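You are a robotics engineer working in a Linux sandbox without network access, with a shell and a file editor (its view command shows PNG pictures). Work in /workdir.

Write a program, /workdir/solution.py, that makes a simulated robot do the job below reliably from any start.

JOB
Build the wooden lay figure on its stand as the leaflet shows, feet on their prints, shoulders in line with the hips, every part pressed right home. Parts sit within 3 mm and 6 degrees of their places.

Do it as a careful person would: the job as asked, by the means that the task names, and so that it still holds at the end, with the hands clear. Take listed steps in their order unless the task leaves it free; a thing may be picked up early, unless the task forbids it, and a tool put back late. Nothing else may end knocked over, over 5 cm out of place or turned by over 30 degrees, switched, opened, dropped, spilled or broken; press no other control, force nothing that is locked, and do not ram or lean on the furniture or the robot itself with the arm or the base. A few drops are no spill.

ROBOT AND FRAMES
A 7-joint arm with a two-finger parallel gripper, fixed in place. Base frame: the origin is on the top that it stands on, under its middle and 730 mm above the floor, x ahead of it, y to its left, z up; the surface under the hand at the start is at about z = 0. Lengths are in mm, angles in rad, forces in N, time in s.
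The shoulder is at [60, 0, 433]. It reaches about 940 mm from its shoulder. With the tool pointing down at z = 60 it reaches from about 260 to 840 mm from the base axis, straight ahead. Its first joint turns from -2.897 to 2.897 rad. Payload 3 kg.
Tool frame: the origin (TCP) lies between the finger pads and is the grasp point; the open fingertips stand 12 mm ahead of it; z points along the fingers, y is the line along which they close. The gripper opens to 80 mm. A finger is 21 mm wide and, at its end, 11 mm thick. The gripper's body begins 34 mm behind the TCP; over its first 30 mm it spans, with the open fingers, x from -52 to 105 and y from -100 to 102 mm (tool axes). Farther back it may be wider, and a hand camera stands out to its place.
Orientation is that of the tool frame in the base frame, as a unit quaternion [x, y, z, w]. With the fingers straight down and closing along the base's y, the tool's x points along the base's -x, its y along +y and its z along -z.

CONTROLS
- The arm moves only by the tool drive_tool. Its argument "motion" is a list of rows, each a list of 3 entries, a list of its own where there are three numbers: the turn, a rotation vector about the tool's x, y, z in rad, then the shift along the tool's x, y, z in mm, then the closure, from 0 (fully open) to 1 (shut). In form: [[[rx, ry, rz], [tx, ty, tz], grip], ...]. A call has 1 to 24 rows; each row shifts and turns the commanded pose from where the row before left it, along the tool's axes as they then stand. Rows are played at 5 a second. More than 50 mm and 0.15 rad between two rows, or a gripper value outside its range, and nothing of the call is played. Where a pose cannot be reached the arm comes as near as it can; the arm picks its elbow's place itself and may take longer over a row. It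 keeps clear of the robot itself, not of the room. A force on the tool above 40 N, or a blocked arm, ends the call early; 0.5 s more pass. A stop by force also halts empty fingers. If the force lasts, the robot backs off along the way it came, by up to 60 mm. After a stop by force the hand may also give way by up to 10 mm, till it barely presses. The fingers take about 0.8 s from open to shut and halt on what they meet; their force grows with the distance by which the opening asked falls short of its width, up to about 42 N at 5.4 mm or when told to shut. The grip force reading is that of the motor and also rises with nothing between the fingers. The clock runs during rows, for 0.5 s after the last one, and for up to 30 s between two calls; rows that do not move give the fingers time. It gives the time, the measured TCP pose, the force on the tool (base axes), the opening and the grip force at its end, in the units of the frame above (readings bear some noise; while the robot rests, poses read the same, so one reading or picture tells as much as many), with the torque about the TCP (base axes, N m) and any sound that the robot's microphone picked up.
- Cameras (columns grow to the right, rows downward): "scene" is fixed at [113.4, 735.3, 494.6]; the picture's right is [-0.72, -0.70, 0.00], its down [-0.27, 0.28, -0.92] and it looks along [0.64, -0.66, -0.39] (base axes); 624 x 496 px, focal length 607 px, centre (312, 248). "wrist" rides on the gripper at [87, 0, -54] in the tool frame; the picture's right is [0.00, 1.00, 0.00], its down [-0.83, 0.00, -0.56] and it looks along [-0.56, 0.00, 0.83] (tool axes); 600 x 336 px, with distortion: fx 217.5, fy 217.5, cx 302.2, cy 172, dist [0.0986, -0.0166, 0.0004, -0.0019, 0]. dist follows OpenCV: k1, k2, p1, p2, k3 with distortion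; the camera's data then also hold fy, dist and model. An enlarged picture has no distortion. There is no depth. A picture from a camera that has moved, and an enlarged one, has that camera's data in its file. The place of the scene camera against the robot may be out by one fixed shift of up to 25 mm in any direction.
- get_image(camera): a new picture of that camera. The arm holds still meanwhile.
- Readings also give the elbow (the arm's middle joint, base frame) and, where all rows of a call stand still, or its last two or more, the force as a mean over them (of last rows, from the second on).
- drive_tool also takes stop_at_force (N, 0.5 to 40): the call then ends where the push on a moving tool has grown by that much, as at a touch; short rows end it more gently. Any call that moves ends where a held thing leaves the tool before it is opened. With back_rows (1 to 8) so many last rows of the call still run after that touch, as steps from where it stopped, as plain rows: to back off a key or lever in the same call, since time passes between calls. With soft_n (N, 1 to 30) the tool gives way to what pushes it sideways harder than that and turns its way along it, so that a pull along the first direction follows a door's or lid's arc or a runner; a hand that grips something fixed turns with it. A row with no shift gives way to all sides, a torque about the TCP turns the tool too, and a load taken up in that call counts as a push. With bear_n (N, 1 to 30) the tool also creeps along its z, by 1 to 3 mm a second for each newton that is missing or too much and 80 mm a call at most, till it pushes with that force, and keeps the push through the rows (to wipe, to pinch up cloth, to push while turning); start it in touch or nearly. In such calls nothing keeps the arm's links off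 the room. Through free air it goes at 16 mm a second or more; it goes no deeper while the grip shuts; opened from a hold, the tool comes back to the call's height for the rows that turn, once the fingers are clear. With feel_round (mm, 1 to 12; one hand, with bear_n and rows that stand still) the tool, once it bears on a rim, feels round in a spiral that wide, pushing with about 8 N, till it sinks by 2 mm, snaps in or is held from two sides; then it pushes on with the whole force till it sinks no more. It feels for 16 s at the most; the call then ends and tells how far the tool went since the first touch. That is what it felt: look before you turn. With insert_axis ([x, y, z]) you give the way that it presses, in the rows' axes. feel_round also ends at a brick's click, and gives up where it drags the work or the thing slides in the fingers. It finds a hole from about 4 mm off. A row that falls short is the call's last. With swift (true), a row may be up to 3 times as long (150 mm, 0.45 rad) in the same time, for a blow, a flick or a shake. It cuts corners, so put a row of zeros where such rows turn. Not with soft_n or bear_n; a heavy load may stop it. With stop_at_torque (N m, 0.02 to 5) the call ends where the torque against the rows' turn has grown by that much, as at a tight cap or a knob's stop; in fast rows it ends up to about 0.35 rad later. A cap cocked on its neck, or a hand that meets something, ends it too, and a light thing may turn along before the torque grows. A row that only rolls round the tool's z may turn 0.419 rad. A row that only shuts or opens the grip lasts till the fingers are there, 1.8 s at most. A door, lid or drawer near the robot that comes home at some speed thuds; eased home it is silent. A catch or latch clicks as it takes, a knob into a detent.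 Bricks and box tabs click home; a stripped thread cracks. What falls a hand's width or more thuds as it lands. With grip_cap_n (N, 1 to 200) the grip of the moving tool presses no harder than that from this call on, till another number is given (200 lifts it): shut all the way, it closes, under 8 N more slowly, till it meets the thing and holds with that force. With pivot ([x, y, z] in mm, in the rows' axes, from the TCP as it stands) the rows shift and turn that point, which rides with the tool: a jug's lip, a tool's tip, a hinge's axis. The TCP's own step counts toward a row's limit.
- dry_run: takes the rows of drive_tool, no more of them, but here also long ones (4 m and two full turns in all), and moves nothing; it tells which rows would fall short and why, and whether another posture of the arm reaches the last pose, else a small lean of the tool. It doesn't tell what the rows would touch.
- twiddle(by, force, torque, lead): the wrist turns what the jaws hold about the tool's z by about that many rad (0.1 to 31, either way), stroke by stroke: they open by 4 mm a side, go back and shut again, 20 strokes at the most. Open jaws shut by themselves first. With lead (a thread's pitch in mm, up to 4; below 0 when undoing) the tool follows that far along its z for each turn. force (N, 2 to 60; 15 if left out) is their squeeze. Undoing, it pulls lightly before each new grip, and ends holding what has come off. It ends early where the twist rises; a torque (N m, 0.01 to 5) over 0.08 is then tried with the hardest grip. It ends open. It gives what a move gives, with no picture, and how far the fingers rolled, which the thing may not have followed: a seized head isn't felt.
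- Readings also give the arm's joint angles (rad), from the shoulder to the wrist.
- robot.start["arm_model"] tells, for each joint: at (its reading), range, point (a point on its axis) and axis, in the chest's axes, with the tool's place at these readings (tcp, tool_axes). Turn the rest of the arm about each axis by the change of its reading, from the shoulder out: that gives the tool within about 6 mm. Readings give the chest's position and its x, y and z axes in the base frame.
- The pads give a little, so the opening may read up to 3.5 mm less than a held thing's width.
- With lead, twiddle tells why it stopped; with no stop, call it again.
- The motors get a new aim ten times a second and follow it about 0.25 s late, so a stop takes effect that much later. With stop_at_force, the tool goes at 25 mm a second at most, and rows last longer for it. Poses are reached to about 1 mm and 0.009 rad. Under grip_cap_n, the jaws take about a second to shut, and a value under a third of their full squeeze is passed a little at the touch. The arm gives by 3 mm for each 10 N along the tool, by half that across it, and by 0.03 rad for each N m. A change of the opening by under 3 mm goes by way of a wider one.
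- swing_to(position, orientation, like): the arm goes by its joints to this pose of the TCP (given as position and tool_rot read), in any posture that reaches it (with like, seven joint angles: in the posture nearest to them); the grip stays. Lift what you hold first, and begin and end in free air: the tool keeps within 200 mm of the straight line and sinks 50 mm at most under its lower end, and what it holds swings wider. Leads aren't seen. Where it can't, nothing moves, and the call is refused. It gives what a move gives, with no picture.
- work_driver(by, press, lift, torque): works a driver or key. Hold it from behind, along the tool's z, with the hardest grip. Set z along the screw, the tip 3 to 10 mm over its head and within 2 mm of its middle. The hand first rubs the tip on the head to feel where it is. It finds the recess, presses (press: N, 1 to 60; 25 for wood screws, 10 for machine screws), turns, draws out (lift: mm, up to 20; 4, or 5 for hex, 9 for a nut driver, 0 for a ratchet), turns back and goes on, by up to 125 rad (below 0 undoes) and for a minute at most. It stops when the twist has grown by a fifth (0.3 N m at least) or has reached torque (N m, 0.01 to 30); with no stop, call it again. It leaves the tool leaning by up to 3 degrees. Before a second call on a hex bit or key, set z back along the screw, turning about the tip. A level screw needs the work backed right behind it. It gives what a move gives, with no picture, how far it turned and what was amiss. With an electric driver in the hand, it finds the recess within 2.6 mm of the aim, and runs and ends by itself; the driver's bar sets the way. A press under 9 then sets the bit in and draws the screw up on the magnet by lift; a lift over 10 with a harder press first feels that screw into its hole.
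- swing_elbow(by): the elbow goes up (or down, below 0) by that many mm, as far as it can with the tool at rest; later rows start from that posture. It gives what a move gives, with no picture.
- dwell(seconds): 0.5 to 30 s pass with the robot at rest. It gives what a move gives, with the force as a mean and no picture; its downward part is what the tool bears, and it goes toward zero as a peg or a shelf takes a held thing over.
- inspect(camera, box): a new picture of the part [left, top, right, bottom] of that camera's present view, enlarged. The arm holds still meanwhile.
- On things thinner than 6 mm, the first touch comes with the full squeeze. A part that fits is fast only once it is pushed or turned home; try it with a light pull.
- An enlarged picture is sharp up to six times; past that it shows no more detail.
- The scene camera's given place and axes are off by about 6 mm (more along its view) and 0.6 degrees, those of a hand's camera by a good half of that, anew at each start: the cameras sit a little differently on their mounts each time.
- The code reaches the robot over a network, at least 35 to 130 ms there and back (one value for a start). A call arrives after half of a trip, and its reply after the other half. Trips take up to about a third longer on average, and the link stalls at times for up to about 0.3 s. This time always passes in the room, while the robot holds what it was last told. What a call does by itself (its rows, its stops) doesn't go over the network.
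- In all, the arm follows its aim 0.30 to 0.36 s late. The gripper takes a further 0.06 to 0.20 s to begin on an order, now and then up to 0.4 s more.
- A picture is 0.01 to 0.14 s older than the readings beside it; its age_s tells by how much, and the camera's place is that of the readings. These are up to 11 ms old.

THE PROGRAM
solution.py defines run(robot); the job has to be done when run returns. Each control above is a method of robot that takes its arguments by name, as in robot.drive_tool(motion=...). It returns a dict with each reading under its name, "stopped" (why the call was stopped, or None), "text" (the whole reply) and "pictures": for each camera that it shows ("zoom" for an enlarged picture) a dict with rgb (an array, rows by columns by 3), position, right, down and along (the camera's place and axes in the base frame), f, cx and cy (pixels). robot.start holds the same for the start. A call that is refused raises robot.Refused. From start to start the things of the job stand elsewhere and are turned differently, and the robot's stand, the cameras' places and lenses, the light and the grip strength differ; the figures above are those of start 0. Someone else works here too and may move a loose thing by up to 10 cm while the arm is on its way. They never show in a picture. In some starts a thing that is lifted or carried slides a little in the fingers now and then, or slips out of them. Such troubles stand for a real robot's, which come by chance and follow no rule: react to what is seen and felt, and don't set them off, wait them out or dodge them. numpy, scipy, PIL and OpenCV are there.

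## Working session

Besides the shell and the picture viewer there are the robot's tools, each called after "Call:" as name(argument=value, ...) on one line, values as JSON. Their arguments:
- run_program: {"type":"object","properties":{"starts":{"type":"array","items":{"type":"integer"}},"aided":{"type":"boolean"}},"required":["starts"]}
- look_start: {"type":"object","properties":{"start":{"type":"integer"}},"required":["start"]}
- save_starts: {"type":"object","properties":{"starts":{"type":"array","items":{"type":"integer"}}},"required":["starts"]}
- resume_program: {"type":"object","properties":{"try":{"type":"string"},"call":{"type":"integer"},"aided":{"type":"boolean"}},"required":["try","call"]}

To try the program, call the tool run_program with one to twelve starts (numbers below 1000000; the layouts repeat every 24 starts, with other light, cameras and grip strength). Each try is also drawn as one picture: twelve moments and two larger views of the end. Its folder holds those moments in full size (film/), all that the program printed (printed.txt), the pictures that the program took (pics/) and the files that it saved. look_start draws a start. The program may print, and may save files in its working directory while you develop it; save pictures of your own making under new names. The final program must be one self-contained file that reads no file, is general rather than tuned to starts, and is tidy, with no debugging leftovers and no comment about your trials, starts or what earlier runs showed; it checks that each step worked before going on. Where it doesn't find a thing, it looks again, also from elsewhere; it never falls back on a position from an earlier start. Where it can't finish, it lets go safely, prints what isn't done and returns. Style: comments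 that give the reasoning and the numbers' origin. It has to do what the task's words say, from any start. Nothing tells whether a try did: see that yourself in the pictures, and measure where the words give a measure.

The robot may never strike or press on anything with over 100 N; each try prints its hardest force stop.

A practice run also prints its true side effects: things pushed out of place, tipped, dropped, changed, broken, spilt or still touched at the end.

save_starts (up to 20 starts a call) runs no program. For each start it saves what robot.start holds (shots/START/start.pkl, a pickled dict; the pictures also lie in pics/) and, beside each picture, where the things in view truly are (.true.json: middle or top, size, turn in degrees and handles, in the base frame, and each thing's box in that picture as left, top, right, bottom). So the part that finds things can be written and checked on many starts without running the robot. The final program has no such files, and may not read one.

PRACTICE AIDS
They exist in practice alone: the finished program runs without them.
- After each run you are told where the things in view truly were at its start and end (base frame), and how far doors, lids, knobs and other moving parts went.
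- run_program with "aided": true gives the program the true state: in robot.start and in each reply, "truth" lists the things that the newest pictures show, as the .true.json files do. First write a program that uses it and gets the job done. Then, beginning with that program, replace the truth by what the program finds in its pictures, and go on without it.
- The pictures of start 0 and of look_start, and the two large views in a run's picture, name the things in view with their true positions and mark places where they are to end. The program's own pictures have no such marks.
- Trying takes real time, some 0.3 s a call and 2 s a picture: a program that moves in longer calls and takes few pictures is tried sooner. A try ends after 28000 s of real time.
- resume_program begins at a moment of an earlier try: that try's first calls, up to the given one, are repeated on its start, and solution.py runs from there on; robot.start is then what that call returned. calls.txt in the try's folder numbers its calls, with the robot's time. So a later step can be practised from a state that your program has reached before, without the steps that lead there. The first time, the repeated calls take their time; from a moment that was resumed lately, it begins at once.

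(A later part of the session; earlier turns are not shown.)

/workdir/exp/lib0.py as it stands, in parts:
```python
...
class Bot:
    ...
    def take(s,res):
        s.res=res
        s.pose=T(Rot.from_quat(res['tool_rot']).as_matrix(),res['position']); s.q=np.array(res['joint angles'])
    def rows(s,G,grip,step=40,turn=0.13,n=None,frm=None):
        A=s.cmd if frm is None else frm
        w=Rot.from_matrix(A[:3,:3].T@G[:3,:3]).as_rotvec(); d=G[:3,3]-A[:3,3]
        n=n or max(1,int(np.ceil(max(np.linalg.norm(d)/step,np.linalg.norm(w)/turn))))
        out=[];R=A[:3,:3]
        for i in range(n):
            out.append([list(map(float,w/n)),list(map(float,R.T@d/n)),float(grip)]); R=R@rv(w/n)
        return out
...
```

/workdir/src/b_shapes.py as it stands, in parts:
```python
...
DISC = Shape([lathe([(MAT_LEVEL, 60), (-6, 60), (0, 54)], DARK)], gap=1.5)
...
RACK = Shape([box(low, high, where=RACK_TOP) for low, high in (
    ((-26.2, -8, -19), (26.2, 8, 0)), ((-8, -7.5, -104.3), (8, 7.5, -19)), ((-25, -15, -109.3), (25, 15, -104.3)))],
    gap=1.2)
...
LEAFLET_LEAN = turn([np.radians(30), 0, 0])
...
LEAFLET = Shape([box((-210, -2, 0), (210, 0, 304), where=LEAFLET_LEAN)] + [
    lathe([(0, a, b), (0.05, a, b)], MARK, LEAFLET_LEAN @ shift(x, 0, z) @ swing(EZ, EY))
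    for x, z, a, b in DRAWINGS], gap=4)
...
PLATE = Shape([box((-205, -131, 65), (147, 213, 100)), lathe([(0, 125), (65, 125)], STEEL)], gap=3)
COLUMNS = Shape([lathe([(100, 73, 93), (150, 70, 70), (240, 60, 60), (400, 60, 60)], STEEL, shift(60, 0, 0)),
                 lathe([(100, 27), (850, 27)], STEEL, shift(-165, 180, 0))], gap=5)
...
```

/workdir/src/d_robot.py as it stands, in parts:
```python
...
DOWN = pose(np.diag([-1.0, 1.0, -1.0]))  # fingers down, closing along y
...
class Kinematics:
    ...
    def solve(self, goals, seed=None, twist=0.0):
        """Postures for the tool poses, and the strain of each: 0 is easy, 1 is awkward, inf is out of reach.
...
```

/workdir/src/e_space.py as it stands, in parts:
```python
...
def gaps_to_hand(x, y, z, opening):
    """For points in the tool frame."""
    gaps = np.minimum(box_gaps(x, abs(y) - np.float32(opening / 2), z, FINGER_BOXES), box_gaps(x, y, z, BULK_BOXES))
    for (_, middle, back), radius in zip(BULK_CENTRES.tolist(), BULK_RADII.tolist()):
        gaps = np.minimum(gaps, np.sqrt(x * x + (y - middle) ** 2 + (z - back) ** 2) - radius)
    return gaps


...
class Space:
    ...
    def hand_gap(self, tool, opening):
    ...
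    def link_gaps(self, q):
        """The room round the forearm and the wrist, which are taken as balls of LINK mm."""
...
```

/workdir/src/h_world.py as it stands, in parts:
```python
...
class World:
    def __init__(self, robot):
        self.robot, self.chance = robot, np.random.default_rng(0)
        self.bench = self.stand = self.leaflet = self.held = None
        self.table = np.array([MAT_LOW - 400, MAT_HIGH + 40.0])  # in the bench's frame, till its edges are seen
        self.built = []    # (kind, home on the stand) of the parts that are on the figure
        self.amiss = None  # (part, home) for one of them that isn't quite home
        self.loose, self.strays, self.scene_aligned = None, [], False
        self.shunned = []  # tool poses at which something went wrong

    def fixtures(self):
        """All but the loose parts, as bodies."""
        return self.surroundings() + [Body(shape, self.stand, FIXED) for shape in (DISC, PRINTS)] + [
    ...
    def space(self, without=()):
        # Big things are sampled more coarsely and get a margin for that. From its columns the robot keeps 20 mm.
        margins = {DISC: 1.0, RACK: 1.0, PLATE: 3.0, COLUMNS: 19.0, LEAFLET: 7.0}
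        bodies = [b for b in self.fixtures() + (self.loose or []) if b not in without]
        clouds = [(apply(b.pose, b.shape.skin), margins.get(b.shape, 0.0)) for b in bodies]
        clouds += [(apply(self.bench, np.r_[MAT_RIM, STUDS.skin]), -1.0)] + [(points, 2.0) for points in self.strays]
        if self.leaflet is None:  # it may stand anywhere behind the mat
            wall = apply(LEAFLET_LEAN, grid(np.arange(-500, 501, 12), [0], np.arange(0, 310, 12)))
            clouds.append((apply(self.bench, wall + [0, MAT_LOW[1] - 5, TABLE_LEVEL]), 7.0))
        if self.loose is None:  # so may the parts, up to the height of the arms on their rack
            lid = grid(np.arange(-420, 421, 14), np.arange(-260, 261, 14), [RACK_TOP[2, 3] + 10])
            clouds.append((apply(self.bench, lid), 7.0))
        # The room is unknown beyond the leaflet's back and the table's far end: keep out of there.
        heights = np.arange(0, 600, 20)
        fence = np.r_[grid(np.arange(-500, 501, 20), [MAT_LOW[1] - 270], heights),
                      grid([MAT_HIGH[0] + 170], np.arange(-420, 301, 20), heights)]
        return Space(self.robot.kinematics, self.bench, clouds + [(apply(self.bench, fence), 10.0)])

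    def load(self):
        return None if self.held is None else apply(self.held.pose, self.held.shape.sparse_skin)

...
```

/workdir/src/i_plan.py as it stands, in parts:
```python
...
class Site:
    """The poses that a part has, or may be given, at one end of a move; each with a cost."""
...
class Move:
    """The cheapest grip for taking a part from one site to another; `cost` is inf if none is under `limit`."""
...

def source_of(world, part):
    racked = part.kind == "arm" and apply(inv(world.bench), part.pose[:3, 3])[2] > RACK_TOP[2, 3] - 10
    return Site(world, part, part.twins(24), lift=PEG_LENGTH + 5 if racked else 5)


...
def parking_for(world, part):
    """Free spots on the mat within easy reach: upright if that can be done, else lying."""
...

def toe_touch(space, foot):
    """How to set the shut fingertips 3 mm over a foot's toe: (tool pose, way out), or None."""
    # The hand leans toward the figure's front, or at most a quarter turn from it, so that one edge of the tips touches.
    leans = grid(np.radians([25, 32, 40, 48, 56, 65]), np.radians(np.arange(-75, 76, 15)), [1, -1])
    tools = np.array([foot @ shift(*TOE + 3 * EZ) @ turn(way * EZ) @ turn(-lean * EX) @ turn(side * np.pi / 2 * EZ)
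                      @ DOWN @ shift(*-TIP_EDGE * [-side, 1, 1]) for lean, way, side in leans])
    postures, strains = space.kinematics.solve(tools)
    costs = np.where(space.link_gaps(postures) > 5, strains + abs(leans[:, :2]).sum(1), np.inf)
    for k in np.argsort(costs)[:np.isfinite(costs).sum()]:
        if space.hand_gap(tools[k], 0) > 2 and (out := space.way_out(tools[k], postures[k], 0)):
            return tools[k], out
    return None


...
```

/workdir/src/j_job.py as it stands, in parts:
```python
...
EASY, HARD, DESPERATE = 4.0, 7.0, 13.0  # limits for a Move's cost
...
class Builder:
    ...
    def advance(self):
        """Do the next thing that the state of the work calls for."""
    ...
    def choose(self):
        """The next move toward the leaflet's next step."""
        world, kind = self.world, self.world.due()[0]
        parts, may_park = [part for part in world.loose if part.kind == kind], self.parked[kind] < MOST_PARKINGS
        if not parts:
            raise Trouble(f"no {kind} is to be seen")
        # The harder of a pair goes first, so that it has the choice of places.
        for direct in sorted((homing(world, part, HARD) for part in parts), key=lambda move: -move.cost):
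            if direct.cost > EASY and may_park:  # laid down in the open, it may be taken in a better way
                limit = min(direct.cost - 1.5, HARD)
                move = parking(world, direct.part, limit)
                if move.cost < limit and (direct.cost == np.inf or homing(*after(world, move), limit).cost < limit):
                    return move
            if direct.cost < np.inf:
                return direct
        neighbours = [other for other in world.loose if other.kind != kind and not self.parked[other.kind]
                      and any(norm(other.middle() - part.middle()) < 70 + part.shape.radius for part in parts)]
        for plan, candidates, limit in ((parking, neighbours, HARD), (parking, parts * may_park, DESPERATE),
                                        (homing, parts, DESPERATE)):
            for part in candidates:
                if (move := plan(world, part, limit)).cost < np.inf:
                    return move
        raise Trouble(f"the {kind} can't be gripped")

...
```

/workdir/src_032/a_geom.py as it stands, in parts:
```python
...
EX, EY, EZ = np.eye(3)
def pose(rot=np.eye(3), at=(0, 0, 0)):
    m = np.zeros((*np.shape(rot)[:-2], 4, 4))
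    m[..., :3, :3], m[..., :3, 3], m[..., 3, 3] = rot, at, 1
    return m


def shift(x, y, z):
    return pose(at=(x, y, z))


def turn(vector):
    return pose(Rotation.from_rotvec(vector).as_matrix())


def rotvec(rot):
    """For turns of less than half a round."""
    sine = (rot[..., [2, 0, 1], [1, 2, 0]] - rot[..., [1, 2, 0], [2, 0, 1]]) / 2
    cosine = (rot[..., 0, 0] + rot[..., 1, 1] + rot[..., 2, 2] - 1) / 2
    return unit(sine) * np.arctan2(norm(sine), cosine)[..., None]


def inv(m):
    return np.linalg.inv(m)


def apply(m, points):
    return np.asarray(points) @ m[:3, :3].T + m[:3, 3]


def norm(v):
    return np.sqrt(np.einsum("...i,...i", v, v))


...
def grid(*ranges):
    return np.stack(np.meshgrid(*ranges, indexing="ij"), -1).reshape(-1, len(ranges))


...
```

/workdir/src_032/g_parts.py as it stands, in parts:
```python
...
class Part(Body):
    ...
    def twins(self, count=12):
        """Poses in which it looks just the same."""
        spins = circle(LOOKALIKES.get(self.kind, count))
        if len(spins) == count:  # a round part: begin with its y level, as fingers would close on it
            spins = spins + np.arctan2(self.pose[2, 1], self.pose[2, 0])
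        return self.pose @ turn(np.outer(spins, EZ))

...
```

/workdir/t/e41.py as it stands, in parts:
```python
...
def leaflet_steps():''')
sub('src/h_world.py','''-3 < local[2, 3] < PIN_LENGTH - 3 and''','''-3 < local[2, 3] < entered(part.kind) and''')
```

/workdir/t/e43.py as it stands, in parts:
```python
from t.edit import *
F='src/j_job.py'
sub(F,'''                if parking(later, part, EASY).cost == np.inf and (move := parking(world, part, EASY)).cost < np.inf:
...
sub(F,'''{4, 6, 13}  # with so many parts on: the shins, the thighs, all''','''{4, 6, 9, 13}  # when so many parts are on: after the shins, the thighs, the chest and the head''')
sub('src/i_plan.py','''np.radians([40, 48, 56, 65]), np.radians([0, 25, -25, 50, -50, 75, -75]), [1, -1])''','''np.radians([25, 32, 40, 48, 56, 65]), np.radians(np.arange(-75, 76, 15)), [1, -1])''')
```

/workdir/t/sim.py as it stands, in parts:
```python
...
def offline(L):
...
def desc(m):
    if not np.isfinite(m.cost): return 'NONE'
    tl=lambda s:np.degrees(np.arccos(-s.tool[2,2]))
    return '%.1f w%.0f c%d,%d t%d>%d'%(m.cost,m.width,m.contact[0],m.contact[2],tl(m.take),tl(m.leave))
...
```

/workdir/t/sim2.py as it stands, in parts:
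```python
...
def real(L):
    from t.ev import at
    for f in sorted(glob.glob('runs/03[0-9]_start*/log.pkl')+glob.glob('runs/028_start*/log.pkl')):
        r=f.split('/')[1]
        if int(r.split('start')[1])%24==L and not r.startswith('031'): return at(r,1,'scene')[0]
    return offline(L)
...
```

```bash
cd /workdir && cat > t/x53.py <<'EOF'
from t.sim2 import *
w=real(13); advance(w,'neck'); p=next(p for p in w.loose if p.kind=='neck')
sp=w.space(without=[p]); K=w.robot.kinematics; rows=[]
for z,width in ((11,13.4),(21,5)):
  for lean in range(0,91,6):
    for az in range(0,360,15):
      for roll in range(0,360,15):
        R=turn(np.radians(az)*EZ)@turn(-np.radians(lean)*EY)@turn(np.radians(roll)*EZ)@DOWN
        if abs(R[2,1])>.68: continue
        t=shift(*p.pose[:3,3]+[0,0,z])@R@shift(0,0,-10)
        g=sp.hand_gap(t,width+8)
        if g>1: rows.append((z,lean,az,roll,g,t))
      if lean==0: break
print(len(rows))
T=np.array([r[-1] for r in rows]); out=[]
for tw in (0,-2.4,-1.2,1.2,2.4):
    q,s=K.solve(T,twist=tw); lg=sp.link_gaps(q)
    for r,a,b,c in zip(rows,q,s,lg):
        if np.isfinite(b): out.append((c,r[:5],r[5][:3,2].round(2),round(r[5][2,1],2),tw,a.round(2),round(b,2)))
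out.sort(key=lambda o:-o[0])
for o in out[:25]: print(round(o[0],1),np.round(o[1],1),*o[2:])
print(Counter((r[0],r[1]) for r in rows))
EOF
./py t/x53.py
```

```text
0
Counter()
```

View /tmp/top_real.png

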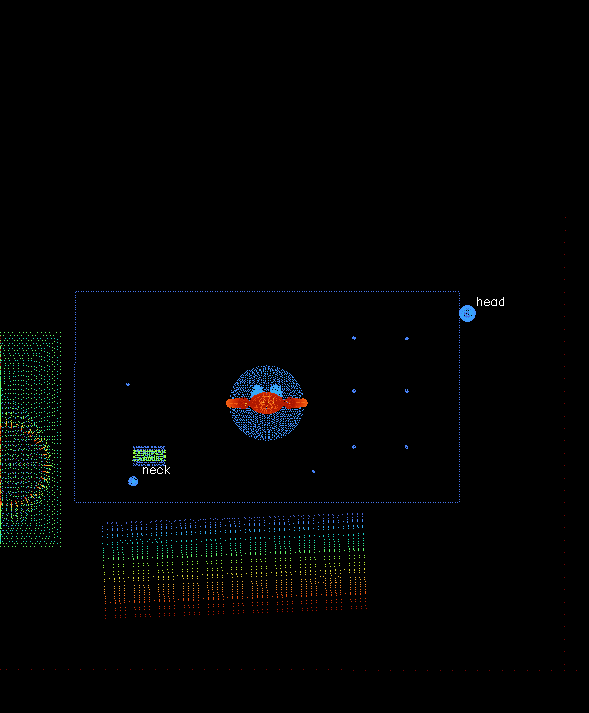

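```bash
cd /workdir && cat > t/x53.py <<'EOF'
from t.sim2 import *
w=real(13); advance(w,'neck'); p=next(p for p in w.loose if p.kind=='neck')
sp=w.space(without=[p]); K=w.robot.kinematics; rows=[]
for z,width in ((11,13.4),(21,5)):
  for lean in range(0,91,5):
    for az in range(0,360,10):
      for roll in range(0,360,10):
        R=turn(np.radians(az)*EZ)@turn(-np.radians(lean)*EY)@turn(np.radians(roll)*EZ)@DOWN
        if abs(R[2,1])>.68: continue
        t=shift(*p.pose[:3,3]+[0,0,z])@R@shift(0,0,-10)
        g=sp.hand_gap(t,width+8)
        if g>-6.5: rows.append((z,lean,az,roll,g,t))
      if lean==0: break
rows.sort(key=lambda r:-r[4]); rows=rows[:40]
T=np.array([r[-1] for r in rows]); q,s=K.solve(T); lg=sp.link_gaps(q)
for r,a,b,c in zip(rows,q,s,lg): print(np.round(r[:5],1),'z',r[5][:3,2].round(2),'x',r[5][:3,0].round(2),round(r[5][2,1],2),a.round(1),round(b,1),round(c))
EOF
./py t/x53.py; cat /tmp/s1.txt; ls shots/13/pics shots/13
```

```text
[ 21.   30.   90.  190.   -0.4] z [ 0.    0.5  -0.87] x [-0.17  0.85  0.49] 0.09 [-0.8  0.7  0.4  2.8  1.6  0.2 -0.6] 0.7 0
[ 21.   35.  110.  170.   -0.6] z [-0.2   0.54 -0.82] x [-0.11  0.82  0.56] -0.1 [-0.9  0.7  0.4  2.8  0.6  0.2  0.3] 0.4 -13
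[ 21.   25.   80.  200.   -0.9] z [ 0.07  0.42 -0.91] x [-0.19  0.9   0.4 ] 0.14 [-0.3  0.6  0.1  2.8  1.9  0.4 -0.8] 0.4 21
[ 11.  10.  70. 170.  -1.] z [ 0.06  0.16 -0.98] x [0.49 0.85 0.17] -0.03 [-0.6  0.7  0.1  3.  -0.2 -0.5  1.8] inf -13
[ 11.  10.  70. 180.  -1.] z [ 0.06  0.16 -0.98] x [0.34 0.93 0.17] -0.0 [-0.6  0.7  0.1  3.  -0.2 -0.5  1.6] inf -13
[ 11.  10.  70. 190.  -1.] z [ 0.06  0.16 -0.98] x [0.17 0.97 0.17] 0.03 [-0.6  0.7  0.1  3.  -0.2 -0.5  1.4] inf -13
[ 11.  10.  80. 160.  -1.] z [ 0.03  0.17 -0.98] x [0.5  0.85 0.16] -0.06 [-0.6  0.8  0.2  3.  -0.  -0.5  1.6] inf -14
[ 11.  10.  80. 170.  -1.] z [ 0.03  0.17 -0.98] x [0.34 0.92 0.17] -0.03 [-0.6  0.8  0.2  3.  -0.  -0.5  1.5] inf -14
[ 11.  10.  80. 180.  -1.] z [ 0.03  0.17 -0.98] x [0.17 0.97 0.17] -0.0 [-0.6  0.8  0.2  3.  -0.  -0.5  1.3] inf -14
[ 11.  10.  90. 160.  -1.] z [ 0.    0.17 -0.98] x [0.34 0.93 0.16] -0.06 [-0.6  0.8  0.2  3.   0.  -0.5  1.5] inf -14
[ 11.  10.  90. 170.  -1.] z [ 0.    0.17 -0.98] x [0.17 0.97 0.17] -0.03 [-0.6  0.8  0.2  3.   0.  -0.5  1.3] inf -14
[ 11.  10. 100. 150.  -1.] z [-0.03  0.17 -0.98] x [0.34 0.93 0.15] -0.09 [-0.5  0.8  0.2  3.  -0.1 -0.5  1.6] 0.7 -12
[ 11.  10. 100. 160.  -1.] z [-0.03  0.17 -0.98] x [0.18 0.97 0.16] -0.06 [-0.5  0.8  0.2  3.  -0.1 -0.5  1.4] 0.7 -12
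[ 11.  10. 110. 140.  -1.] z [-0.06  0.16 -0.98] x [0.35 0.93 0.13] -0.11 [-0.5  0.7  0.1  3.  -0.1 -0.5  1.6] 0.7 -6
[ 11.  10. 110. 150.  -1.] z [-0.06  0.16 -0.98] x [0.18 0.97 0.15] -0.09 [-0.5  0.7  0.1  3.  -0.1 -0.5  1.4] 0.7 -6
[ 11.  15.  60. 180.  -1.] z [ 0.13  0.22 -0.97] x [0.48 0.84 0.26] -0.0 [-1.   0.8  0.4  3.   0.1 -0.5  1.3] inf -29
[ 11.  15.  70. 170.  -1.] z [ 0.09  0.24 -0.97] x [0.49 0.83 0.25] -0.04 [-0.8  0.8  0.2  3.  -0.2 -0.5  1.6] inf -18
[ 11.  15.  70. 180.  -1.] z [ 0.09  0.24 -0.97] x [0.33 0.91 0.26] -0.0 [-0.8  0.8  0.2  3.  -0.2 -0.5  1.4] inf -18
[ 11.  15.  80. 170.  -1.] z [ 0.04  0.25 -0.97] x [0.34 0.91 0.25] -0.04 [-0.8  0.8  0.3  3.   0.  -0.5  1.3] inf -24
[ 11.  15.  80. 180.  -1.] z [ 0.04  0.25 -0.97] x [0.17 0.95 0.26] -0.0 [-0.8  0.8  0.3  3.   0.  -0.5  1.1] inf -24
[ 11.  15.  80. 190.  -1.] z [ 0.04  0.25 -0.97] x [-0.01  0.97  0.25] 0.04 [-0.8  0.8  0.3  3.   0.  -0.5  1. ] inf -24
[ 11.  15.  90. 160.  -1.] z [ 0.    0.26 -0.97] x [0.34 0.91 0.24] -0.09 [-0.8  0.8  0.3  3.   0.  -0.5  1.3] 0.8 -17
[ 11.  15.  90. 170.  -1.] z [ 0.    0.26 -0.97] x [0.17 0.95 0.25] -0.04 [-0.8  0.8  0.3  3.   0.  -0.5  1.2] 0.8 -17
[ 11.  15.  90. 180.  -1.] z [ 0.    0.26 -0.97] x [0.   0.97 0.26] -0.0 [-0.8  0.8  0.3  3.   0.  -0.5  1. ] 0.8 -17
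[ 11.  15. 100. 150.  -1.] z [-0.04  0.25 -0.97] x [0.35 0.91 0.22] -0.13 [-0.7  0.8  0.3  3.  -0.  -0.4  1.4] 0.7 -3
[ 11.  15. 100. 160.  -1.] z [-0.04  0.25 -0.97] x [0.18 0.95 0.24] -0.09 [-0.7  0.8  0.3  3.  -0.  -0.4  1.2] 0.7 -3
[ 11.  15. 100. 170.  -1.] z [-0.04  0.25 -0.97] x [0.01 0.97 0.25] -0.04 [-0.7  0.8  0.3  3.  -0.  -0.4  1.1] 0.7 -3
[ 11.  15. 110. 140.  -1.] z [-0.09  0.24 -0.97] x [0.35 0.92 0.2 ] -0.17 [-0.7  0.7  0.3  3.  -0.  -0.3  1.5] 0.7 7
[ 11.  15. 110. 150.  -1.] z [-0.09  0.24 -0.97] x [0.18 0.96 0.22] -0.13 [-0.7  0.7  0.3  3.  -0.  -0.3  1.3] 0.7 7
[ 11.  15. 120. 140.  -1.] z [-0.13  0.22 -0.97] x [0.19 0.96 0.2 ] -0.17 [-0.6  0.7  0.2  2.9 -0.  -0.3  1.3] 0.7 15
[ 11.  15. 130. 130.  -1.] z [-0.17  0.2  -0.97] x [0.19 0.97 0.17] -0.2 [-0.5  0.7  0.2  2.9 -0.  -0.2  1.4] 0.6 21
[ 11.  20.  80. 170.  -1.] z [ 0.06  0.34 -0.94] x [0.33 0.88 0.34] -0.06 [-1.1  0.9  0.4  3.   0.1 -0.5  1.1] 0.8 -30
[ 11.  20.  80. 180.  -1.] z [ 0.06  0.34 -0.94] x [0.16 0.93 0.34] -0.0 [-1.1  0.9  0.4  3.   0.1 -0.5  0.9] 0.8 -30
[ 11.  20.  80. 190.  -1.] z [ 0.06  0.34 -0.94] x [-0.01  0.94  0.34] 0.06 [-1.1  0.9  0.4  3.   0.1 -0.5  0.8] 0.8 -30
[ 11.  20.  90. 170.  -1.] z [ 0.    0.34 -0.94] x [0.17 0.93 0.34] -0.06 [-1.   0.8  0.4  3.   0.1 -0.4  1. ] 0.8 -15
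[ 11.  20.  90. 180.  -1.] z [ 0.    0.34 -0.94] x [0.   0.94 0.34] -0.0 [-1.   0.8  0.4  3.   0.1 -0.4  0.8] 0.8 -15
[ 11.  20. 100. 160.  -1.] z [-0.06  0.34 -0.94] x [0.18 0.93 0.32] -0.12 [-0.9  0.8  0.4  2.9  0.1 -0.3  1.1] 0.7 0
[ 11.  20. 100. 170.  -1.] z [-0.06  0.34 -0.94] x [0.01 0.94 0.34] -0.06 [-0.9  0.8  0.4  2.9  0.1 -0.3  0.9] 0.7 0
[ 11.  20. 110. 150.  -1.] z [-0.12  0.32 -0.94] x [0.19 0.94 0.3 ] -0.17 [-0.8  0.7  0.3  2.9  0.  -0.2  1.2] 0.7 13
[ 11.  20. 110. 160.  -1.] z [-0.12  0.32 -0.94] x [0.02 0.95 0.32] -0.12 [-0.8  0.7  0.3  2.9  0.  -0.2  1. ] 0.7 13
6 56s neck@[244  55] 4.1 w13 c0,10 t32>35 (6s)
13 68s **FAIL neck@[265 -26] (32s)
9 48s neck@[483 395] 3.2 w13 c0,10 t31>57 (3s)
15 96s PARK neck@[223 199] 2.8 w13 c-3,11 t35>34 (21s) | PARK head@[248 265] 3.4 w25 c3,5 t5>0 (16s) | PARK arm@[308 200] 3.5 w13 c0,10 t17>14 (6s) | arm@[169 346] 4.5 w13 c0,5 t0>89 (8s)
shots/13:
pics
start.pkl

shots/13/pics:
000_scene.json
000_scene.png
000_scene.true.json
000_wrist.json
000_wrist.png
000_wrist.true.json
```

Call:
look_start(start=13)

```text
clock: 0.0
position: [429.7, 112.6, 257.7]
tool_rot: [0.0, 1.0, 0.0, 0.0]
force: [-0.1, -0.5, 0.2]
moment: [0.03, 0.02, 0.01]
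grip_width: 80.0
grasp_force: 0.1
joint angles: [0.255, -0.143, 0.044, 2.766, 0.012, 0.518, 0.286]
elbow: [95.7, 11.7, 760.0]
chest position: [0.1, 0.2, 432.9]
chest axes: [[1.0, 0.0, 0.0], [0.0, 1.0, 0.0], [0.0, 0.0, 1.0]]
pictures: runs/039_start13/pics/000_scene.png, runs/039_start13/pics/000_wrist.png
```

View /workdir/runs/039_start13/pics/000_scene.png

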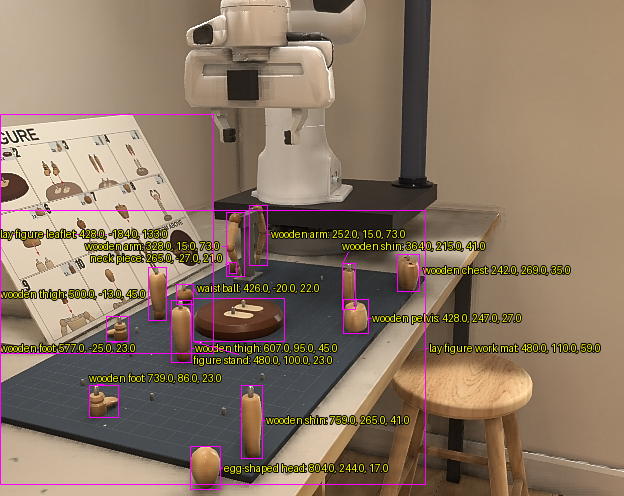

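```bash
cd /workdir && python3 - <<'EOF'
import json,glob
for L in range(24):
    T={}
    for f in glob.glob(f'shots/{L}/pics/*.true.json'):
        d=json.load(open(f)); d=d['things'] if isinstance(d,dict) and 'things' in d else d
        for t in d: T[(t['name'],tuple(t.get('centre',t.get('middle',[0]))))]=t
    import numpy as np
    st=[t for t in T.values() if t['name'].endswith('stand')]
    if not st: print(L,'no stand'); continue
    st=st[0]; a=np.radians(st['yaw']-180); R=np.array([[np.cos(a),np.sin(a)],[-np.sin(a),np.cos(a)]]); o=[]
    for t in T.values():
        c=R@(np.array(t['centre'][:2])-st['centre'][:2]); n=t['name'].split()[-1]
        if np.hypot(*(c-[-190,-85]))<95 and n not in('arm','rack') : o.append('%s%s'%(n,np.round(c-[-190,-85]).astype(int)))
    print(L,st['centre'][:2],st['yaw'],o)
EOF
```

```text
0 [630.0, 100.0] 180.0 ['ball[-1 45]', 'piece[-48  57]']
1 [481.0, 339.0] -135.0 []
2 [410.0, 410.0] -135.0 []
3 [580.0, 0.0] 180.0 []
4 [339.0, 410.0] -135.0 ['piece[ 68 -62]']
5 no stand
6 [480.0, 200.0] 180.0 ['piece[-46 -61]']
7 [580.0, 100.0] -180.0 ['ball[ 52 -49]', 'head[-24  41]']
8 [530.0, 150.0] -180.0 []
9 [480.0, 200.0] 180.0 []
10 [580.0, 100.0] -180.0 []
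11 [580.0, 100.0] 180.0 ['head[70 44]']
12 [340.0, 481.0] -135.0 []
13 [480.0, 100.0] 180.0 ['piece[-25 -42]']
14 [580.0, 50.0] 180.0 []
15 [339.0, 339.0] -135.0 ['piece[ 9 68]']
16 no stand
17 [481.0, 339.0] -135.0 []
18 no stand
19 [630.0, 100.0] 180.0 ['head[ 75 -53]']
20 [580.0, 150.0] 180.0 ['ball[-47  68]']
21 [481.0, -339.0] 135.0 ['piece[22 37]']
22 [580.0, 100.0] 180.0 ['piece[ 4 66]']
23 [530.0, 100.0] 180.0 []
```

```bash
cd /workdir && cat > t/x54.py <<'EOF'
from t.sim2 import *
w=real(13); advance(w,'neck'); p=next(p for p in w.loose if p.kind=='neck')
sp=w.space(without=[p]); K=w.robot.kinematics
rack=apply(w.bench,RACK.skin); leaf=apply(w.leaflet@LEAFLET_LEAN,grid(np.arange(-210,20,4),[0],np.arange(0,300,4)))
def g(P,t,o):
    l=apply(inv(t),P); d=gaps_to_hand(*l.T,o); k=d.argmin(); return d[k],l[k]
rows=[]
for z,width in ((11,13.4),(21,5)):
  for lean in range(5,61,5):
    for az in range(0,360,10):
      for roll in range(0,360,10):
        R=turn(np.radians(az)*EZ)@turn(-np.radians(lean)*EY)@turn(np.radians(roll)*EZ)@DOWN
        if abs(R[2,1])>.5 or R[1,0]<0 and 0: continue
        t=shift(*p.pose[:3,3]+[0,0,z])@R@shift(0,0,-10)
        a=g(rack[::5],t,width+8)[0]
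        if a<=0: continue
        b=g(leaf[::7],t,width+8)[0]
        if b<=0: continue
        (a,pa),(b,pb)=g(rack,t,width+8),g(leaf,t,width+8)
        rows.append((z,lean,az,roll,a,b,pa,pb,t))
rows.sort(key=lambda r:-min(r[4]-1,r[5]-3)); rows=rows[:30]
T=np.array([r[-1] for r in rows]); q,s=K.solve(T); lg=sp.link_gaps(q)
for r,a,b,c in zip(rows,q,s,lg): print(np.round(r[:6],1),r[6].round(),r[7].round(),'x',r[-1][:3,0].round(2),round(r[-1][2,1],2),a.round(1),round(b,1),round(c))
EOF
./py t/x54.py; cat /tmp/s1.txt
```

```text
[ 21.   40.   40.  230.   21.1  18.9] [ 66.  44. -41.] [-72. -21. -45.] x [-0.12  0.9   0.41] 0.49 [-0.7  0.7  0.1  2.8  2.2  0.8 -1.4] 0.4 -27
[ 21.   40.   30.  230.   16.6  25.3] [ 79.  28. -38.] [-78.  18. -41.] x [0.04 0.91 0.41] 0.49 [-0.8  0.7  0.1  2.9  2.3  0.9 -1.4] 0.5 -23
[ 11.   40.   30.  230.   16.6  20.3] [ 79.  28. -38.] [-73.  19. -42.] x [0.04 0.91 0.41] 0.49 [-0.8  0.7  0.1  2.8  2.4  0.9 -1.4] 0.4 -31
[ 21.   35.   40.  230.   15.9  22.7] [ 62.  44. -46.] [-75. -23. -43.] x [-0.09  0.93  0.37] 0.44 [-0.6  0.6  0.1  2.8  2.3  0.7 -1.4] 0.4 -10
[ 11.   35.   40.  230.   15.2  17.7] [ 66.  49. -54.] [-70. -22. -44.] x [-0.09  0.93  0.37] 0.44 [-0.6  0.7  0.1  2.8  2.3  0.7 -1.4] 0.3 -18
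[ 21.   35.   50.  220.   14.1  19.3] [ 70.  27. -42.] [ -76.   -7. -108.] x [-0.09  0.89  0.44] 0.37 [-0.6  0.6  0.1  2.8  2.2  0.7 -1.2] 0.3 -9
[ 21.   35.   50.  230.   13.4  16.2] [ 58.  56. -41.] [-67. -40. -69.] x [-0.25  0.9   0.37] 0.44 [-0.6  0.6  0.1  2.8  2.2  0.7 -1.4] 0.3 -9
[21.  45.  10.  40.  13.  15.6] [-63. -10. -36.] [  46. -107.  -28.] x [-0.42 -0.73 -0.54] -0.45 [ 0.4  0.9 -0.4  3.   2.8  1.5 -3.6] inf -50
[21.  50.  10.  40.  13.4 14.9] [-10.  25.  25.] [  46. -107.  -28.] x [-0.37 -0.72 -0.59] -0.49 [ 0.4  1.  -0.4  3.   2.8  1.7 -3.6] inf -65
[ 21.   40.   40.  220.   12.9  16.4] [ 78.  26. -41.] [-72.  60. -74.] x [0.04 0.87 0.49] 0.41 [-0.7  0.7  0.1  2.8  2.2  0.8 -1.2] 0.4 -27
[ 11.   35.   50.  220.   14.1  14.3] [ 70.  28. -42.] [ -71.   -7. -109.] x [-0.09  0.89  0.44] 0.37 [-0.6  0.7  0.1  2.8  2.2  0.7 -1.2] 0.3 -18
[ 11.   40.   40.  230.   20.3  13.9] [21. -5. 26.] [-67. -20. -46.] x [-0.12  0.9   0.41] 0.49 [-0.8  0.7  0.1  2.8  2.2  0.8 -1.4] 0.3 -36
[21.  50.   0.  40.  10.9 15.2] [-8. 27. 22.] [  46. -107.  -29.] x [-0.49 -0.64 -0.59] -0.49 [-2.8  1.6  0.   3.  -0.4 -0.5 -3.3] inf -78
[ 21.   30.   60.  220.   10.8  16.3] [ 56.  61. -44.] [-69. -46. -72.] x [-0.22  0.9   0.38] 0.32 [-0.4  0.6  0.1  2.8  2.1  0.6 -1.2] 0.3 14
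[ 21.   30.   70.  210.   11.2  12.6] [ 69.  25. -44.] [-66. -49. -80.] x [-0.21  0.88  0.43] 0.25 [-0.5  0.6  0.1  2.8  2.   0.5 -1. ] 0.3 7
[ 21.   30.   40.  230.   10.6  26.7] [ 58.  47. -49.] [-79. -21. -39.] x [-0.07  0.94  0.32] 0.38 [-0.4  0.6  0.   2.8  2.4  0.7 -1.3] 0.4 7
[ 21.   35.   30.  230.   10.6  28.6] [ 75.  24. -42.] [-81.  17. -41.] x [0.07 0.93 0.37] 0.44 [-0.6  0.6  0.1  2.9  2.5  0.8 -1.3] 0.5 -17
[ 11.   35.   30.  230.   10.5  23.6] [ 75.  24. -43.] [-77.  17. -43.] x [0.07 0.93 0.37] 0.44 [-0.6  0.7  0.1  2.9  2.5  0.8 -1.4] 0.4 -18
[ 21.   45.   30.  220.   12.6  11.9] [ 81.  23. -38.] [-66.  68. -73.] x [0.15 0.83 0.54] 0.45 [-0.9  0.7  0.2  2.9  2.2  0.9 -1.3] 0.4 -38
[ 11.   35.   50.  230.   12.7  11.9] [ 61.  60. -50.] [-62. -38. -70.] x [-0.25  0.9   0.37] 0.44 [-0.6  0.7  0.1  2.8  2.2  0.7 -1.4] 0.3 -18
[ 11.   30.   40.  230.    9.7  21.7] [ 61.  51. -58.] [-74. -20. -40.] x [-0.07  0.94  0.32] 0.38 [-0.4  0.6  0.   2.8  2.4  0.7 -1.3] 0.3 2
[ 11.   30.   60.  220.   10.4  11.7] [ 58.  63. -49.] [-64. -45. -73.] x [-0.22  0.9   0.38] 0.32 [-0.4  0.6  0.1  2.8  2.1  0.6 -1.2] 0.2 5
[ 11.   30.   50.  220.    9.5  18.7] [ 73.  24. -45.] [-71. -18. -42.] x [-0.07  0.92  0.38] 0.32 [-0.4  0.6  0.   2.8  2.3  0.6 -1.2] 0.3 2
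[ 21.   30.   50.  220.    9.4  23.7] [ 73.  24. -45.] [-76. -18. -41.] x [-0.07  0.92  0.38] 0.32 [-0.4  0.6  0.   2.8  2.3  0.6 -1.1] 0.3 9
[ 11.   40.   40.  220.   12.5  11.3] [ 88.  25. -41.] [-67.  60. -75.] x [0.04 0.87 0.49] 0.41 [-0.8  0.7  0.1  2.8  2.2  0.8 -1.3] 0.3 -36
[11.  40.  10.  40.  10.2 11.3] [-63. -11. -47.] [  43. -106.  -30.] x [-0.47 -0.73 -0.49] -0.41 [-2.6  1.5  0.3  3.   0.  -0.5 -3.4] inf -77
[ 21.  55. 340. 180.   9.  19.] [ 47. -46. -43.] [ 22. 114. -17.] x [ 0.54 -0.2   0.82] -0.0 [ 0.4  0.9  0.1  3.  -2.5  1.5  0.5] 0.6 -69
[ 21.   60.  340.  180.    9.   20.7] [-18. -25.  12.] [ 24. 114. -15.] x [ 0.47 -0.17  0.87] -0.0 [ 0.4  1.   0.1  2.9 -2.4  1.7  0.5] 0.6 -77
[ 21.   60.  340.    0.    9.   21.7] [18. 25. 12.] [ -20. -112.  -14.] x [-0.47  0.17 -0.87] 0.0 [ 2.3  1.6  0.1  2.9  1.  -0.5  2. ] inf -81
[ 21.   60.  340.   30.    9.   20.3] [ 3. 30. 12.] [  36. -110.  -15.] x [-0.58 -0.32 -0.75] -0.43 [-0.8  1.1  0.6  3.  -2.8  1.9  2. ] inf -71
6 56s neck@[244  55] 4.1 w13 c0,10 t32>35 (6s)
13 68s **FAIL neck@[265 -26] (32s)
9 48s neck@[483 395] 3.2 w13 c0,10 t31>57 (3s)
15 96s PARK neck@[223 199] 2.8 w13 c-3,11 t35>34 (21s) | PARK head@[248 265] 3.4 w25 c3,5 t5>0 (16s) | PARK arm@[308 200] 3.5 w13 c0,10 t17>14 (6s) | arm@[169 346] 4.5 w13 c0,5 t0>89 (8s)
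19 28s foot@[824 297] 3.2 w15 c3,8 t22>23 (5s)
```

```bash
cd /workdir && cat > t/x55.py <<'EOF'
from t.sim2 import *
w=real(13); advance(w,'neck'); p=next(p for p in w.loose if p.kind=='neck')
sp=w.space(without=[p]); K=w.robot.kinematics
rack=apply(w.bench,RACK.skin); leaf=apply(w.leaflet@LEAFLET_LEAN,grid(np.arange(-210,20,4),[0],np.arange(0,300,4)))
plate=PLATE.skin[PLATE.skin[:,0]>80]; col=COLUMNS.skin[COLUMNS.skin[:,0]>60]
def g(P,t,o):
    l=apply(inv(t),P); d=gaps_to_hand(*l.T,o); k=d.argmin(); return d[k],l[k]
rng=np.random.default_rng(0)
def mk(v,z):
    R=turn(np.radians(v[1])*EZ)@turn(-np.radians(v[0])*EY)@turn(np.radians(v[2])*EZ)@DOWN
    return shift(*p.pose[:3,3]+[0,0,z])@R@shift(-v[3],0,-v[4])
def score(v,z,width,ask):
    t=mk(v,z)
    if abs(t[2,1])>ask: return -99
    return min(g(rack[::2],t,width+8)[0]-1,g(leaf[::3],t,width+8)[0]-3,g(plate,t,width+8)[0]-3,g(col,t,width+8)[0]-19)
for z,width in ((11,13.4),(21,5)):
  for ask in (.05,.25,.47,.67):
    res=[]
    for v0 in ([30,70,210,0,10],[35,110,170,0,10],[25,130,140,0,10],[45,10,40,0,10],[55,340,180,0,10],[55,160,180,0,10],[55,160,0,0,10],[30,90,180,0,10],[40,150,140,0,10],[40,140,300,0,10]):
        v=np.array(v0,float); b=score(v,z,width,ask)
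        for i in range(260):
            u=v+rng.normal(0,[3,7,7,2,1])*rng.choice([.3,1,2]); u[3]=np.clip(u[3],-6,6); u[4]=np.clip(u[4],2.5,11); s=score(u,z,width,ask)
            if s>=b: v,b=u,s
        res.append((b,v))
    res.sort(key=lambda r:-r[0])
    for b,v in res[:3]:
        t=mk(v,z); q,s=K.solve(t)
        print(z,ask,round(b,1),v.round(),[round(g(P,t,width+8)[0],1) for P in (rack,leaf,plate,col)],round(t[2,1],2),q[0].round(1),s.round(1),sp.link_gaps(q).round())
EOF
./py t/x55.py; cat /tmp/s1.txt
```

```text
11 0.05 -1.0 [ -9. 236. 178.  -3.  11.] [np.float64(0.0), np.float64(1.3), np.float64(5.3), np.float64(18.7)] 0.01 [-0.6  0.7  0.2  3.  -0.1 -0.5 -1.3] [inf] [-9.]
11 0.05 -1.0 [ 12.  81. 173.   6.   7.] [np.float64(0.0), np.float64(14.7), np.float64(5.4), np.float64(22.6)] -0.02 [-0.8  0.8  0.3  3.   0.  -0.5  1.3] [inf] [-18.]
11 0.05 -1.0 [ 22.  86. 174.  -5.  11.] [np.float64(0.0), np.float64(17.7), np.float64(7.7), np.float64(27.6)] -0.04 [-1.2  0.9  0.6  3.   0.3 -0.4  0.7] [0.8] [-28.]
11 0.25 3.3 [ 22.  84. 200.   6.  10.] [np.float64(4.3), np.float64(7.7), np.float64(6.7), np.float64(34.9)] 0.13 [-1.2  0.9  0.5  2.9  0.2 -0.4  0.4] [0.7] [-22.]
11 0.25 3.0 [ 25.  86. 197.   1.   9.] [np.float64(3.5), np.float64(8.6), np.float64(6.8), np.float64(34.1)] 0.12 [-1.2  0.9  0.5  2.9  0.3 -0.3  0.3] [0.7] [-20.]
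11 0.25 2.0 [ 26.  83. 201.   2.   2.] [np.float64(3.2), np.float64(4.8), np.float64(5.4), np.float64(34.3)] 0.16 [-1.2  0.9  0.5  2.9  0.3 -0.3  0.3] [0.7] [-25.]
11 0.47 3.2 [ 24.  86. 198.   4.  11.] [np.float64(3.8), np.float64(7.0), np.float64(7.5), np.float64(35.6)] 0.12 [-1.2  0.9  0.5  2.9  0.2 -0.3  0.3] [0.7] [-19.]
11 0.47 2.7 [ 24.  87. 197.   4.   8.] [np.float64(3.9), np.float64(5.6), np.float64(8.6), np.float64(37.1)] 0.12 [-1.2  0.9  0.5  2.9  0.2 -0.3  0.3] [0.7] [-17.]
11 0.47 2.7 [ 26.  84. 199.   2.   3.] [np.float64(3.8), np.float64(6.4), np.float64(5.7), np.float64(33.6)] 0.14 [-1.2  0.9  0.5  2.9  0.3 -0.3  0.3] [0.7] [-24.]
11 0.67 21.4 [173. 284. 203.   6.   7.] [np.float64(22.4), np.float64(32.5), np.float64(40.0), np.float64(117.6)] 0.05 [ 0.6  1.7 -0.1  1.8 -0.6  2.6  0.2] [inf] [-166.]
11 0.67 3.6 [ 28.  88. 195.  -4.   9.] [np.float64(4.4), np.float64(7.7), np.float64(6.6), np.float64(33.9)] 0.13 [-0.6  0.7  0.3  2.7  1.7  0.3 -0.8] [0.5] [5.]
11 0.67 3.0 [ 30.  88. 195.  -5.   9.] [np.float64(3.7), np.float64(7.1), np.float64(6.3), np.float64(33.7)] 0.12 [-0.7  0.7  0.3  2.7  1.7  0.3 -0.8] [0.6] [2.]
21 0.05 2.5 [ 33.  88. 179.   1.  11.] [np.float64(3.5), np.float64(5.7), np.float64(6.6), np.float64(33.5)] -0.01 [-0.8  0.7  0.4  2.8  1.4  0.3 -0.3] [0.7] [-13.]
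21 0.05 2.0 [ 18.  85. 180.  -6.  11.] [np.float64(3.0), np.float64(35.5), np.float64(9.5), np.float64(26.3)] 0.0 [-1.1  0.9  0.6  3.   0.4 -0.5  0.7] [0.9] [-35.]
21 0.05 1.2 [ 17.  77. 190.  -5.  11.] [np.float64(2.2), np.float64(36.2), np.float64(4.9), np.float64(22.9)] 0.05 [-1.1  0.9  0.6  3.   0.3 -0.5  0.7] [inf] [-39.]
21 0.25 5.2 [ 31.  91. 194.  -6.  11.] [np.float64(5.9), np.float64(9.5), np.float64(8.9), np.float64(34.0)] 0.12 [-0.7  0.6  0.3  2.8  1.6  0.3 -0.6] [0.7] [3.]
21 0.25 4.3 [ 27.  86. 199.   3.   5.] [np.float64(5.2), np.float64(7.2), np.float64(7.3), np.float64(35.5)] 0.14 [-1.3  0.9  0.7  2.9  0.6 -0.3 -0. ] [0.7] [-16.]
21 0.25 3.7 [ 35.  94. 179.  -2.  11.] [np.float64(4.5), np.float64(6.8), np.float64(11.7), np.float64(35.0)] -0.01 [-0.9  0.7  0.5  2.8  1.2  0.2 -0.2] [0.7] [-15.]
21 0.47 5.3 [ 31.  90. 195.  -6.  11.] [np.float64(6.3), np.float64(8.9), np.float64(8.3), np.float64(33.9)] 0.13 [-0.7  0.6  0.3  2.8  1.6  0.3 -0.7] [0.6] [2.]
21 0.47 4.6 [ 31.  92. 193.  -5.  10.] [np.float64(5.0), np.float64(8.1), np.float64(10.3), np.float64(35.5)] 0.12 [-0.8  0.6  0.4  2.8  1.5  0.2 -0.6] [0.7] [2.]
21 0.47 4.5 [ 35.  93. 179.  -5.  11.] [np.float64(5.4), np.float64(7.6), np.float64(11.3), np.float64(34.1)] -0.01 [-0.9  0.6  0.4  2.8  1.3  0.3 -0.2] [0.7] [-14.]
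21 0.67 4.9 [ 30.  90. 195.  -4.  10.] [np.float64(5.6), np.float64(7.9), np.float64(9.1), np.float64(35.1)] 0.13 [-0.7  0.6  0.4  2.8  1.6  0.3 -0.7] [0.7] [3.]
21 0.67 4.6 [ 35.  94. 178.  -5.  11.] [np.float64(5.5), np.float64(7.0), np.float64(12.2), np.float64(34.6)] -0.02 [-0.9  0.6  0.4  2.8  1.2  0.3 -0.2] [0.7] [-14.]
21 0.67 3.9 [ 30.  89. 195.  -6.   8.] [np.float64(5.0), np.float64(10.8), np.float64(6.9), np.float64(32.6)] 0.13 [-0.6  0.6  0.3  2.8  1.6  0.3 -0.7] [0.6] [5.]
6 56s neck@[244  55] 4.1 w13 c0,10 t32>35 (6s)
13 68s **FAIL neck@[265 -26] (32s)
9 48s neck@[483 395] 3.2 w13 c0,10 t31>57 (3s)
15 96s PARK neck@[223 199] 2.8 w13 c-3,11 t35>34 (21s) | PARK head@[248 265] 3.4 w25 c3,5 t5>0 (16s) | PARK arm@[308 200] 3.5 w13 c0,10 t17>14 (6s) | arm@[169 346] 4.5 w13 c0,5 t0>89 (8s)
19 28s foot@[824 297] 3.2 w15 c3,8 t22>23 (5s)
20 96s PARK shin@[802 218] 0.2 w18 c0,2 t11>12 (33s) | foot@[869 249] 3.8 w15 c-6,7 t45>45 (8s) | head@[479 105] 3.7 w25 c6,11 t45>45 (3s)
```

```bash
cd /workdir && cat > t/x56.py <<'EOF'
from t.sim2 import *
w=real(13); advance(w,'neck'); p=next(p for p in w.loose if p.kind=='neck')
sp=w.space(without=[p]); K=w.robot.kinematics
rows=[]
for dy in (-30,-20,20,30):
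  for lean in range(0,61,6):
    for az in range(0,360,10):
      for roll in range(0,360,10):
        R=turn(np.radians(az)*EZ)@turn(-np.radians(lean)*EY)@turn(np.radians(roll)*EZ)@DOWN
        if abs(R[2,1])>.26 or (lean==0 and az): continue
        t=shift(*p.pose[:3,3]+[0,0,11])@R@shift(0,dy,-8.5)
        g=sp.hand_gap(t,20+2*abs(dy))
        if g>0: rows.append((dy,lean,az,roll,g,t))
rows.sort(key=lambda r:-r[4]); print(len(rows))
T=np.array([r[-1] for r in rows]); best=np.full(len(T),-99.); Q=np.zeros((len(T),7))
for tw in (0,-2.4,-1.2,1.2,2.4):
    q,s=K.solve(T,twist=tw); lg=np.where(np.isfinite(s),sp.link_gaps(q),-99); Q[lg>best]=q[lg>best]; best=np.maximum(best,lg)
for r,a,c in list(zip(rows,Q,best))[:40]: print(np.round(r[:5],1),r[5][:3,3].round(),'z',r[5][:3,2].round(2),'x',r[5][:3,0].round(2),round(r[5][2,1],2),a.round(1),round(c))
EOF
./py t/x56.py; cat /tmp/s1.txt | tail -3
```

```text
0
20 96s PARK shin@[802 218] 0.2 w18 c0,2 t11>12 (33s) | foot@[869 249] 3.8 w15 c-6,7 t45>45 (8s) | head@[479 105] 3.7 w25 c6,11 t45>45 (3s)
21 26s 
22 30s 
```

```bash
cd /workdir && cat > t/x57.py <<'EOF'
from t.sim2 import *
w=real(13); advance(w,'neck'); p=next(p for p in w.loose if p.kind=='neck')
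orig=World.space
for m in (3,0,-3):
  def space(self,without=()):
    s=orig(self,without); s.margins=np.where(s.margins==7,m,s.margins); return s
  World.space=space
  for n in (24,72):
    t=time.time(); src=Site(w,p,p.twins(n)); mv=Move(p,src,parking_for(w,p),13)
    print(m,n,desc(mv),'%.0fs'%(time.time()-t),flush=True)
    if mv.cost<np.inf:
        T=mv.take.tool; sp=orig(w,[p]); print('   ',T[:3].round(2).tolist(),'skew',np.degrees(norm(rotvec(inv(mv.first)@mv.final))).round(),'gap',sp.hand_gap(T,mv.take.opening).round(1),mv.take.empty[1].round(2),mv.take.empty[0][:3,3].round())
EOF
./py t/x57.py; cat /tmp/s1.txt | tail -1
```

```text
3 24 NONE 6s
3 72 7.9 w5 c-3,11 t28>23 20s
    [[-0.32, 0.94, 0.04, 264.21], [0.84, 0.27, 0.48, -29.33], [0.44, 0.19, -0.88, 40.93]] skew 14.0 gap 1.1 [-0.53  0.2   0.31  2.9   1.3   0.45 -0.26] [314. -29. 126.]
0 24 NONE 8s
0 72 7.2 w5 c0,11 t28>23 21s
    [[-0.32, 0.94, 0.04, 265.19], [0.84, 0.27, 0.48, -31.84], [0.44, 0.19, -0.88, 39.62]] skew 14.0 gap -1.8 [-0.53  0.21  0.29  2.89  1.29  0.45 -0.27] [315. -32. 125.]
-3 24 3.0 w13 c0,7 t26>23 2s
    [[0.07, -0.99, -0.1, 265.76], [-0.9, -0.11, 0.43, -29.34], [-0.44, 0.06, -0.9, 26.26]] skew 0.0 gap -7.0 [-1.32  0.2   1.02  2.99  0.68  0.36 -2.63] [298. -29. 138.]
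-3 72 2.4 w13 c0,7 t26>23 5s
    [[0.23, -0.96, -0.17, 266.24], [-0.87, -0.28, 0.42, -29.24], [-0.45, 0.05, -0.89, 26.24]] skew 0.0 gap -7.0 [-1.38  0.23  1.03  2.98  0.4   0.39 -2.57] [298. -29. 138.]
23 32s 
```

```bash
cd /workdir && cat > t/e44.py <<'EOF'
from t.edit import *
sub('src/h_world.py','''        self.shunned = []  # tool poses at which something went wrong
''','''        self.shunned = []  # tool poses at which something went wrong
        # Big things are sampled more coarsely and get a margin for that. From its columns the robot keeps 20 mm.
        self.margins = {DISC: 1.0, RACK: 1.0, PLATE: 3.0, COLUMNS: 19.0, LEAFLET: 7.0}
''')
sub('src/h_world.py','''        # Big things are sampled more coarsely and get a margin for that. From its columns the robot keeps 20 mm.
        margins = {DISC: 1.0, RACK: 1.0, PLATE: 3.0, COLUMNS: 19.0, LEAFLET: 7.0}
        bodies''','''        bodies''')
sub('src/h_world.py','''margins.get(b.shape, 0.0)''','''self.margins.get(b.shape, 0.0)''')
sub('src/i_plan.py','''def source_of(world, part):''','''def source_of(world, part, headings=24):''')
sub('src/i_plan.py','''part.twins(24), lift=PEG''','''part.twins(headings), lift=PEG''')
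sub('src/i_plan.py','''def toe_touch(space, foot):''','''def prising(world, part, limit):
    """Parking out of a tight corner: headings are tried every 5 degrees, and the light leaflet may nearly be brushed."""
    bold = copy(world)
    bold.margins = {**world.margins, LEAFLET: 1.5}
    return Move(part, source_of(bold, part, 72), parking_for(world, part), limit)


def toe_touch(space, foot):''')
sub('src/j_job.py','''(parking, parts * may_park, DESPERATE)''','''(prising, parts * may_park, DESPERATE)''')
EOF
./py t/e44.py; ./build.sh exp/t2.py; cat > t/x58.py <<'EOF'
from t.sim2 import *
rng=np.random.default_rng(int(sys.argv[1]))
for i in range(7):
    w=real(13) if i%2 else offline(13); advance(w,'neck'); p=next(p for p in w.loose if p.kind=='neck')
    w.leaflet=shift(0,rng.normal(0,1.5),0)@w.leaflet; p.pose=shift(*p.pose[:3,3]+rng.normal(0,[.6,.6,.3]))@turn(rng.normal(0,[.01,.01,2]))
    t=time.time(); mv=prising(w,p,13); print(desc(mv),'%.0fs'%(time.time()-t),end=' ')
    if mv.cost<np.inf:
        T=mv.take.tool; sp=w.space([p]); print(T[:3,2].round(2),T[:3,0].round(2),'skew',np.degrees(norm(rotvec(inv(mv.first)@mv.final))).round(),'gap',sp.hand_gap(T,mv.take.opening).round(1),mv.take.empty[1].round(2),mv.take.empty[0][:3,3].round(),end='')
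    print(flush=True)
EOF
./py t/x58.py 1 > /tmp/a.txt & ./py t/x58.py 2; wait; cat /tmp/a.txt; grep -E "FETCH|survey|Setback|HOME" runs/032_start13/printed.txt | sed -n '18,50p' | cut -c1-170
```

```text
2274 solution.py
NONE 21s 
NONE 22s 
NONE 22s 
NONE 22s 
NONE 21s 
NONE 22s 
NONE 23s 
NONE 22s 
NONE 23s 
NONE 22s 
NONE 21s 
NONE 22s 
NONE 24s 
NONE 24s 
#338 t589 survey 26s 6 of 6 strays 0 chest[242 269] neck[266 -26] head[804 244] arm[329  15] arm[252  16] waist[499  -6]
#338 t589 FETCH waist [499.  -6.  22.] cost 1.9 w26 c-3,7 t12>12 skew 0 to [480. 100. 196.]
#375 t658   HOME waist 8 open 2
#375 t658 FETCH chest [242. 269.  36.] cost 0.1 w34 c0,2 t12>12 skew 0 to [480. 100. 213.]
#406 t706   HOME chest 9 open 2
#406 t706 FETCH arm [252.  16.  74.] cost 1.7 w15 c0,2 t1>3 skew 0 to [498. 100. 257.]
#471 t822   HOME arm 10 open 2
#489 t865   HOME thigh 10 open 2
#489 t865 FETCH arm [329.  15.  73.] cost 1.6 w14 c0,2 t2>3 skew 0 to [461. 101. 257.]
Setback: the arm didn't stay in its place.
#713 t1327 survey 154s 7 of 10 strays 2 neck[266 -26] head[804 244] chest_[554 177] pelvis_[591 215] arm_[599 167] arm_[323 138] waist?_[582 206]
Setback: no foot is to be seen.
#848 t1651 survey 148s 7 of 11 strays 2 head[804 244] chest_[554 177] pelvis_[591 215] arm_[599 167] arm_[323 138] waist?_[575 199] neck[265 -27]
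Setback: no foot is to be seen.
#942 t1893 survey 104s 6 of 13 strays 1 head[803 244] chest_[554 177] pelvis_[592 215] neck[265 -27] arm_[599 166] waist?_[576 199]
Setback: no foot is to be seen.
#1015 t2073 survey 79s 5 of 13 strays 2 head[804 244] chest_[554 177] pelvis_[591 215] neck[264 -26] arm_[599 167]
Setback: no foot is to be seen.
```

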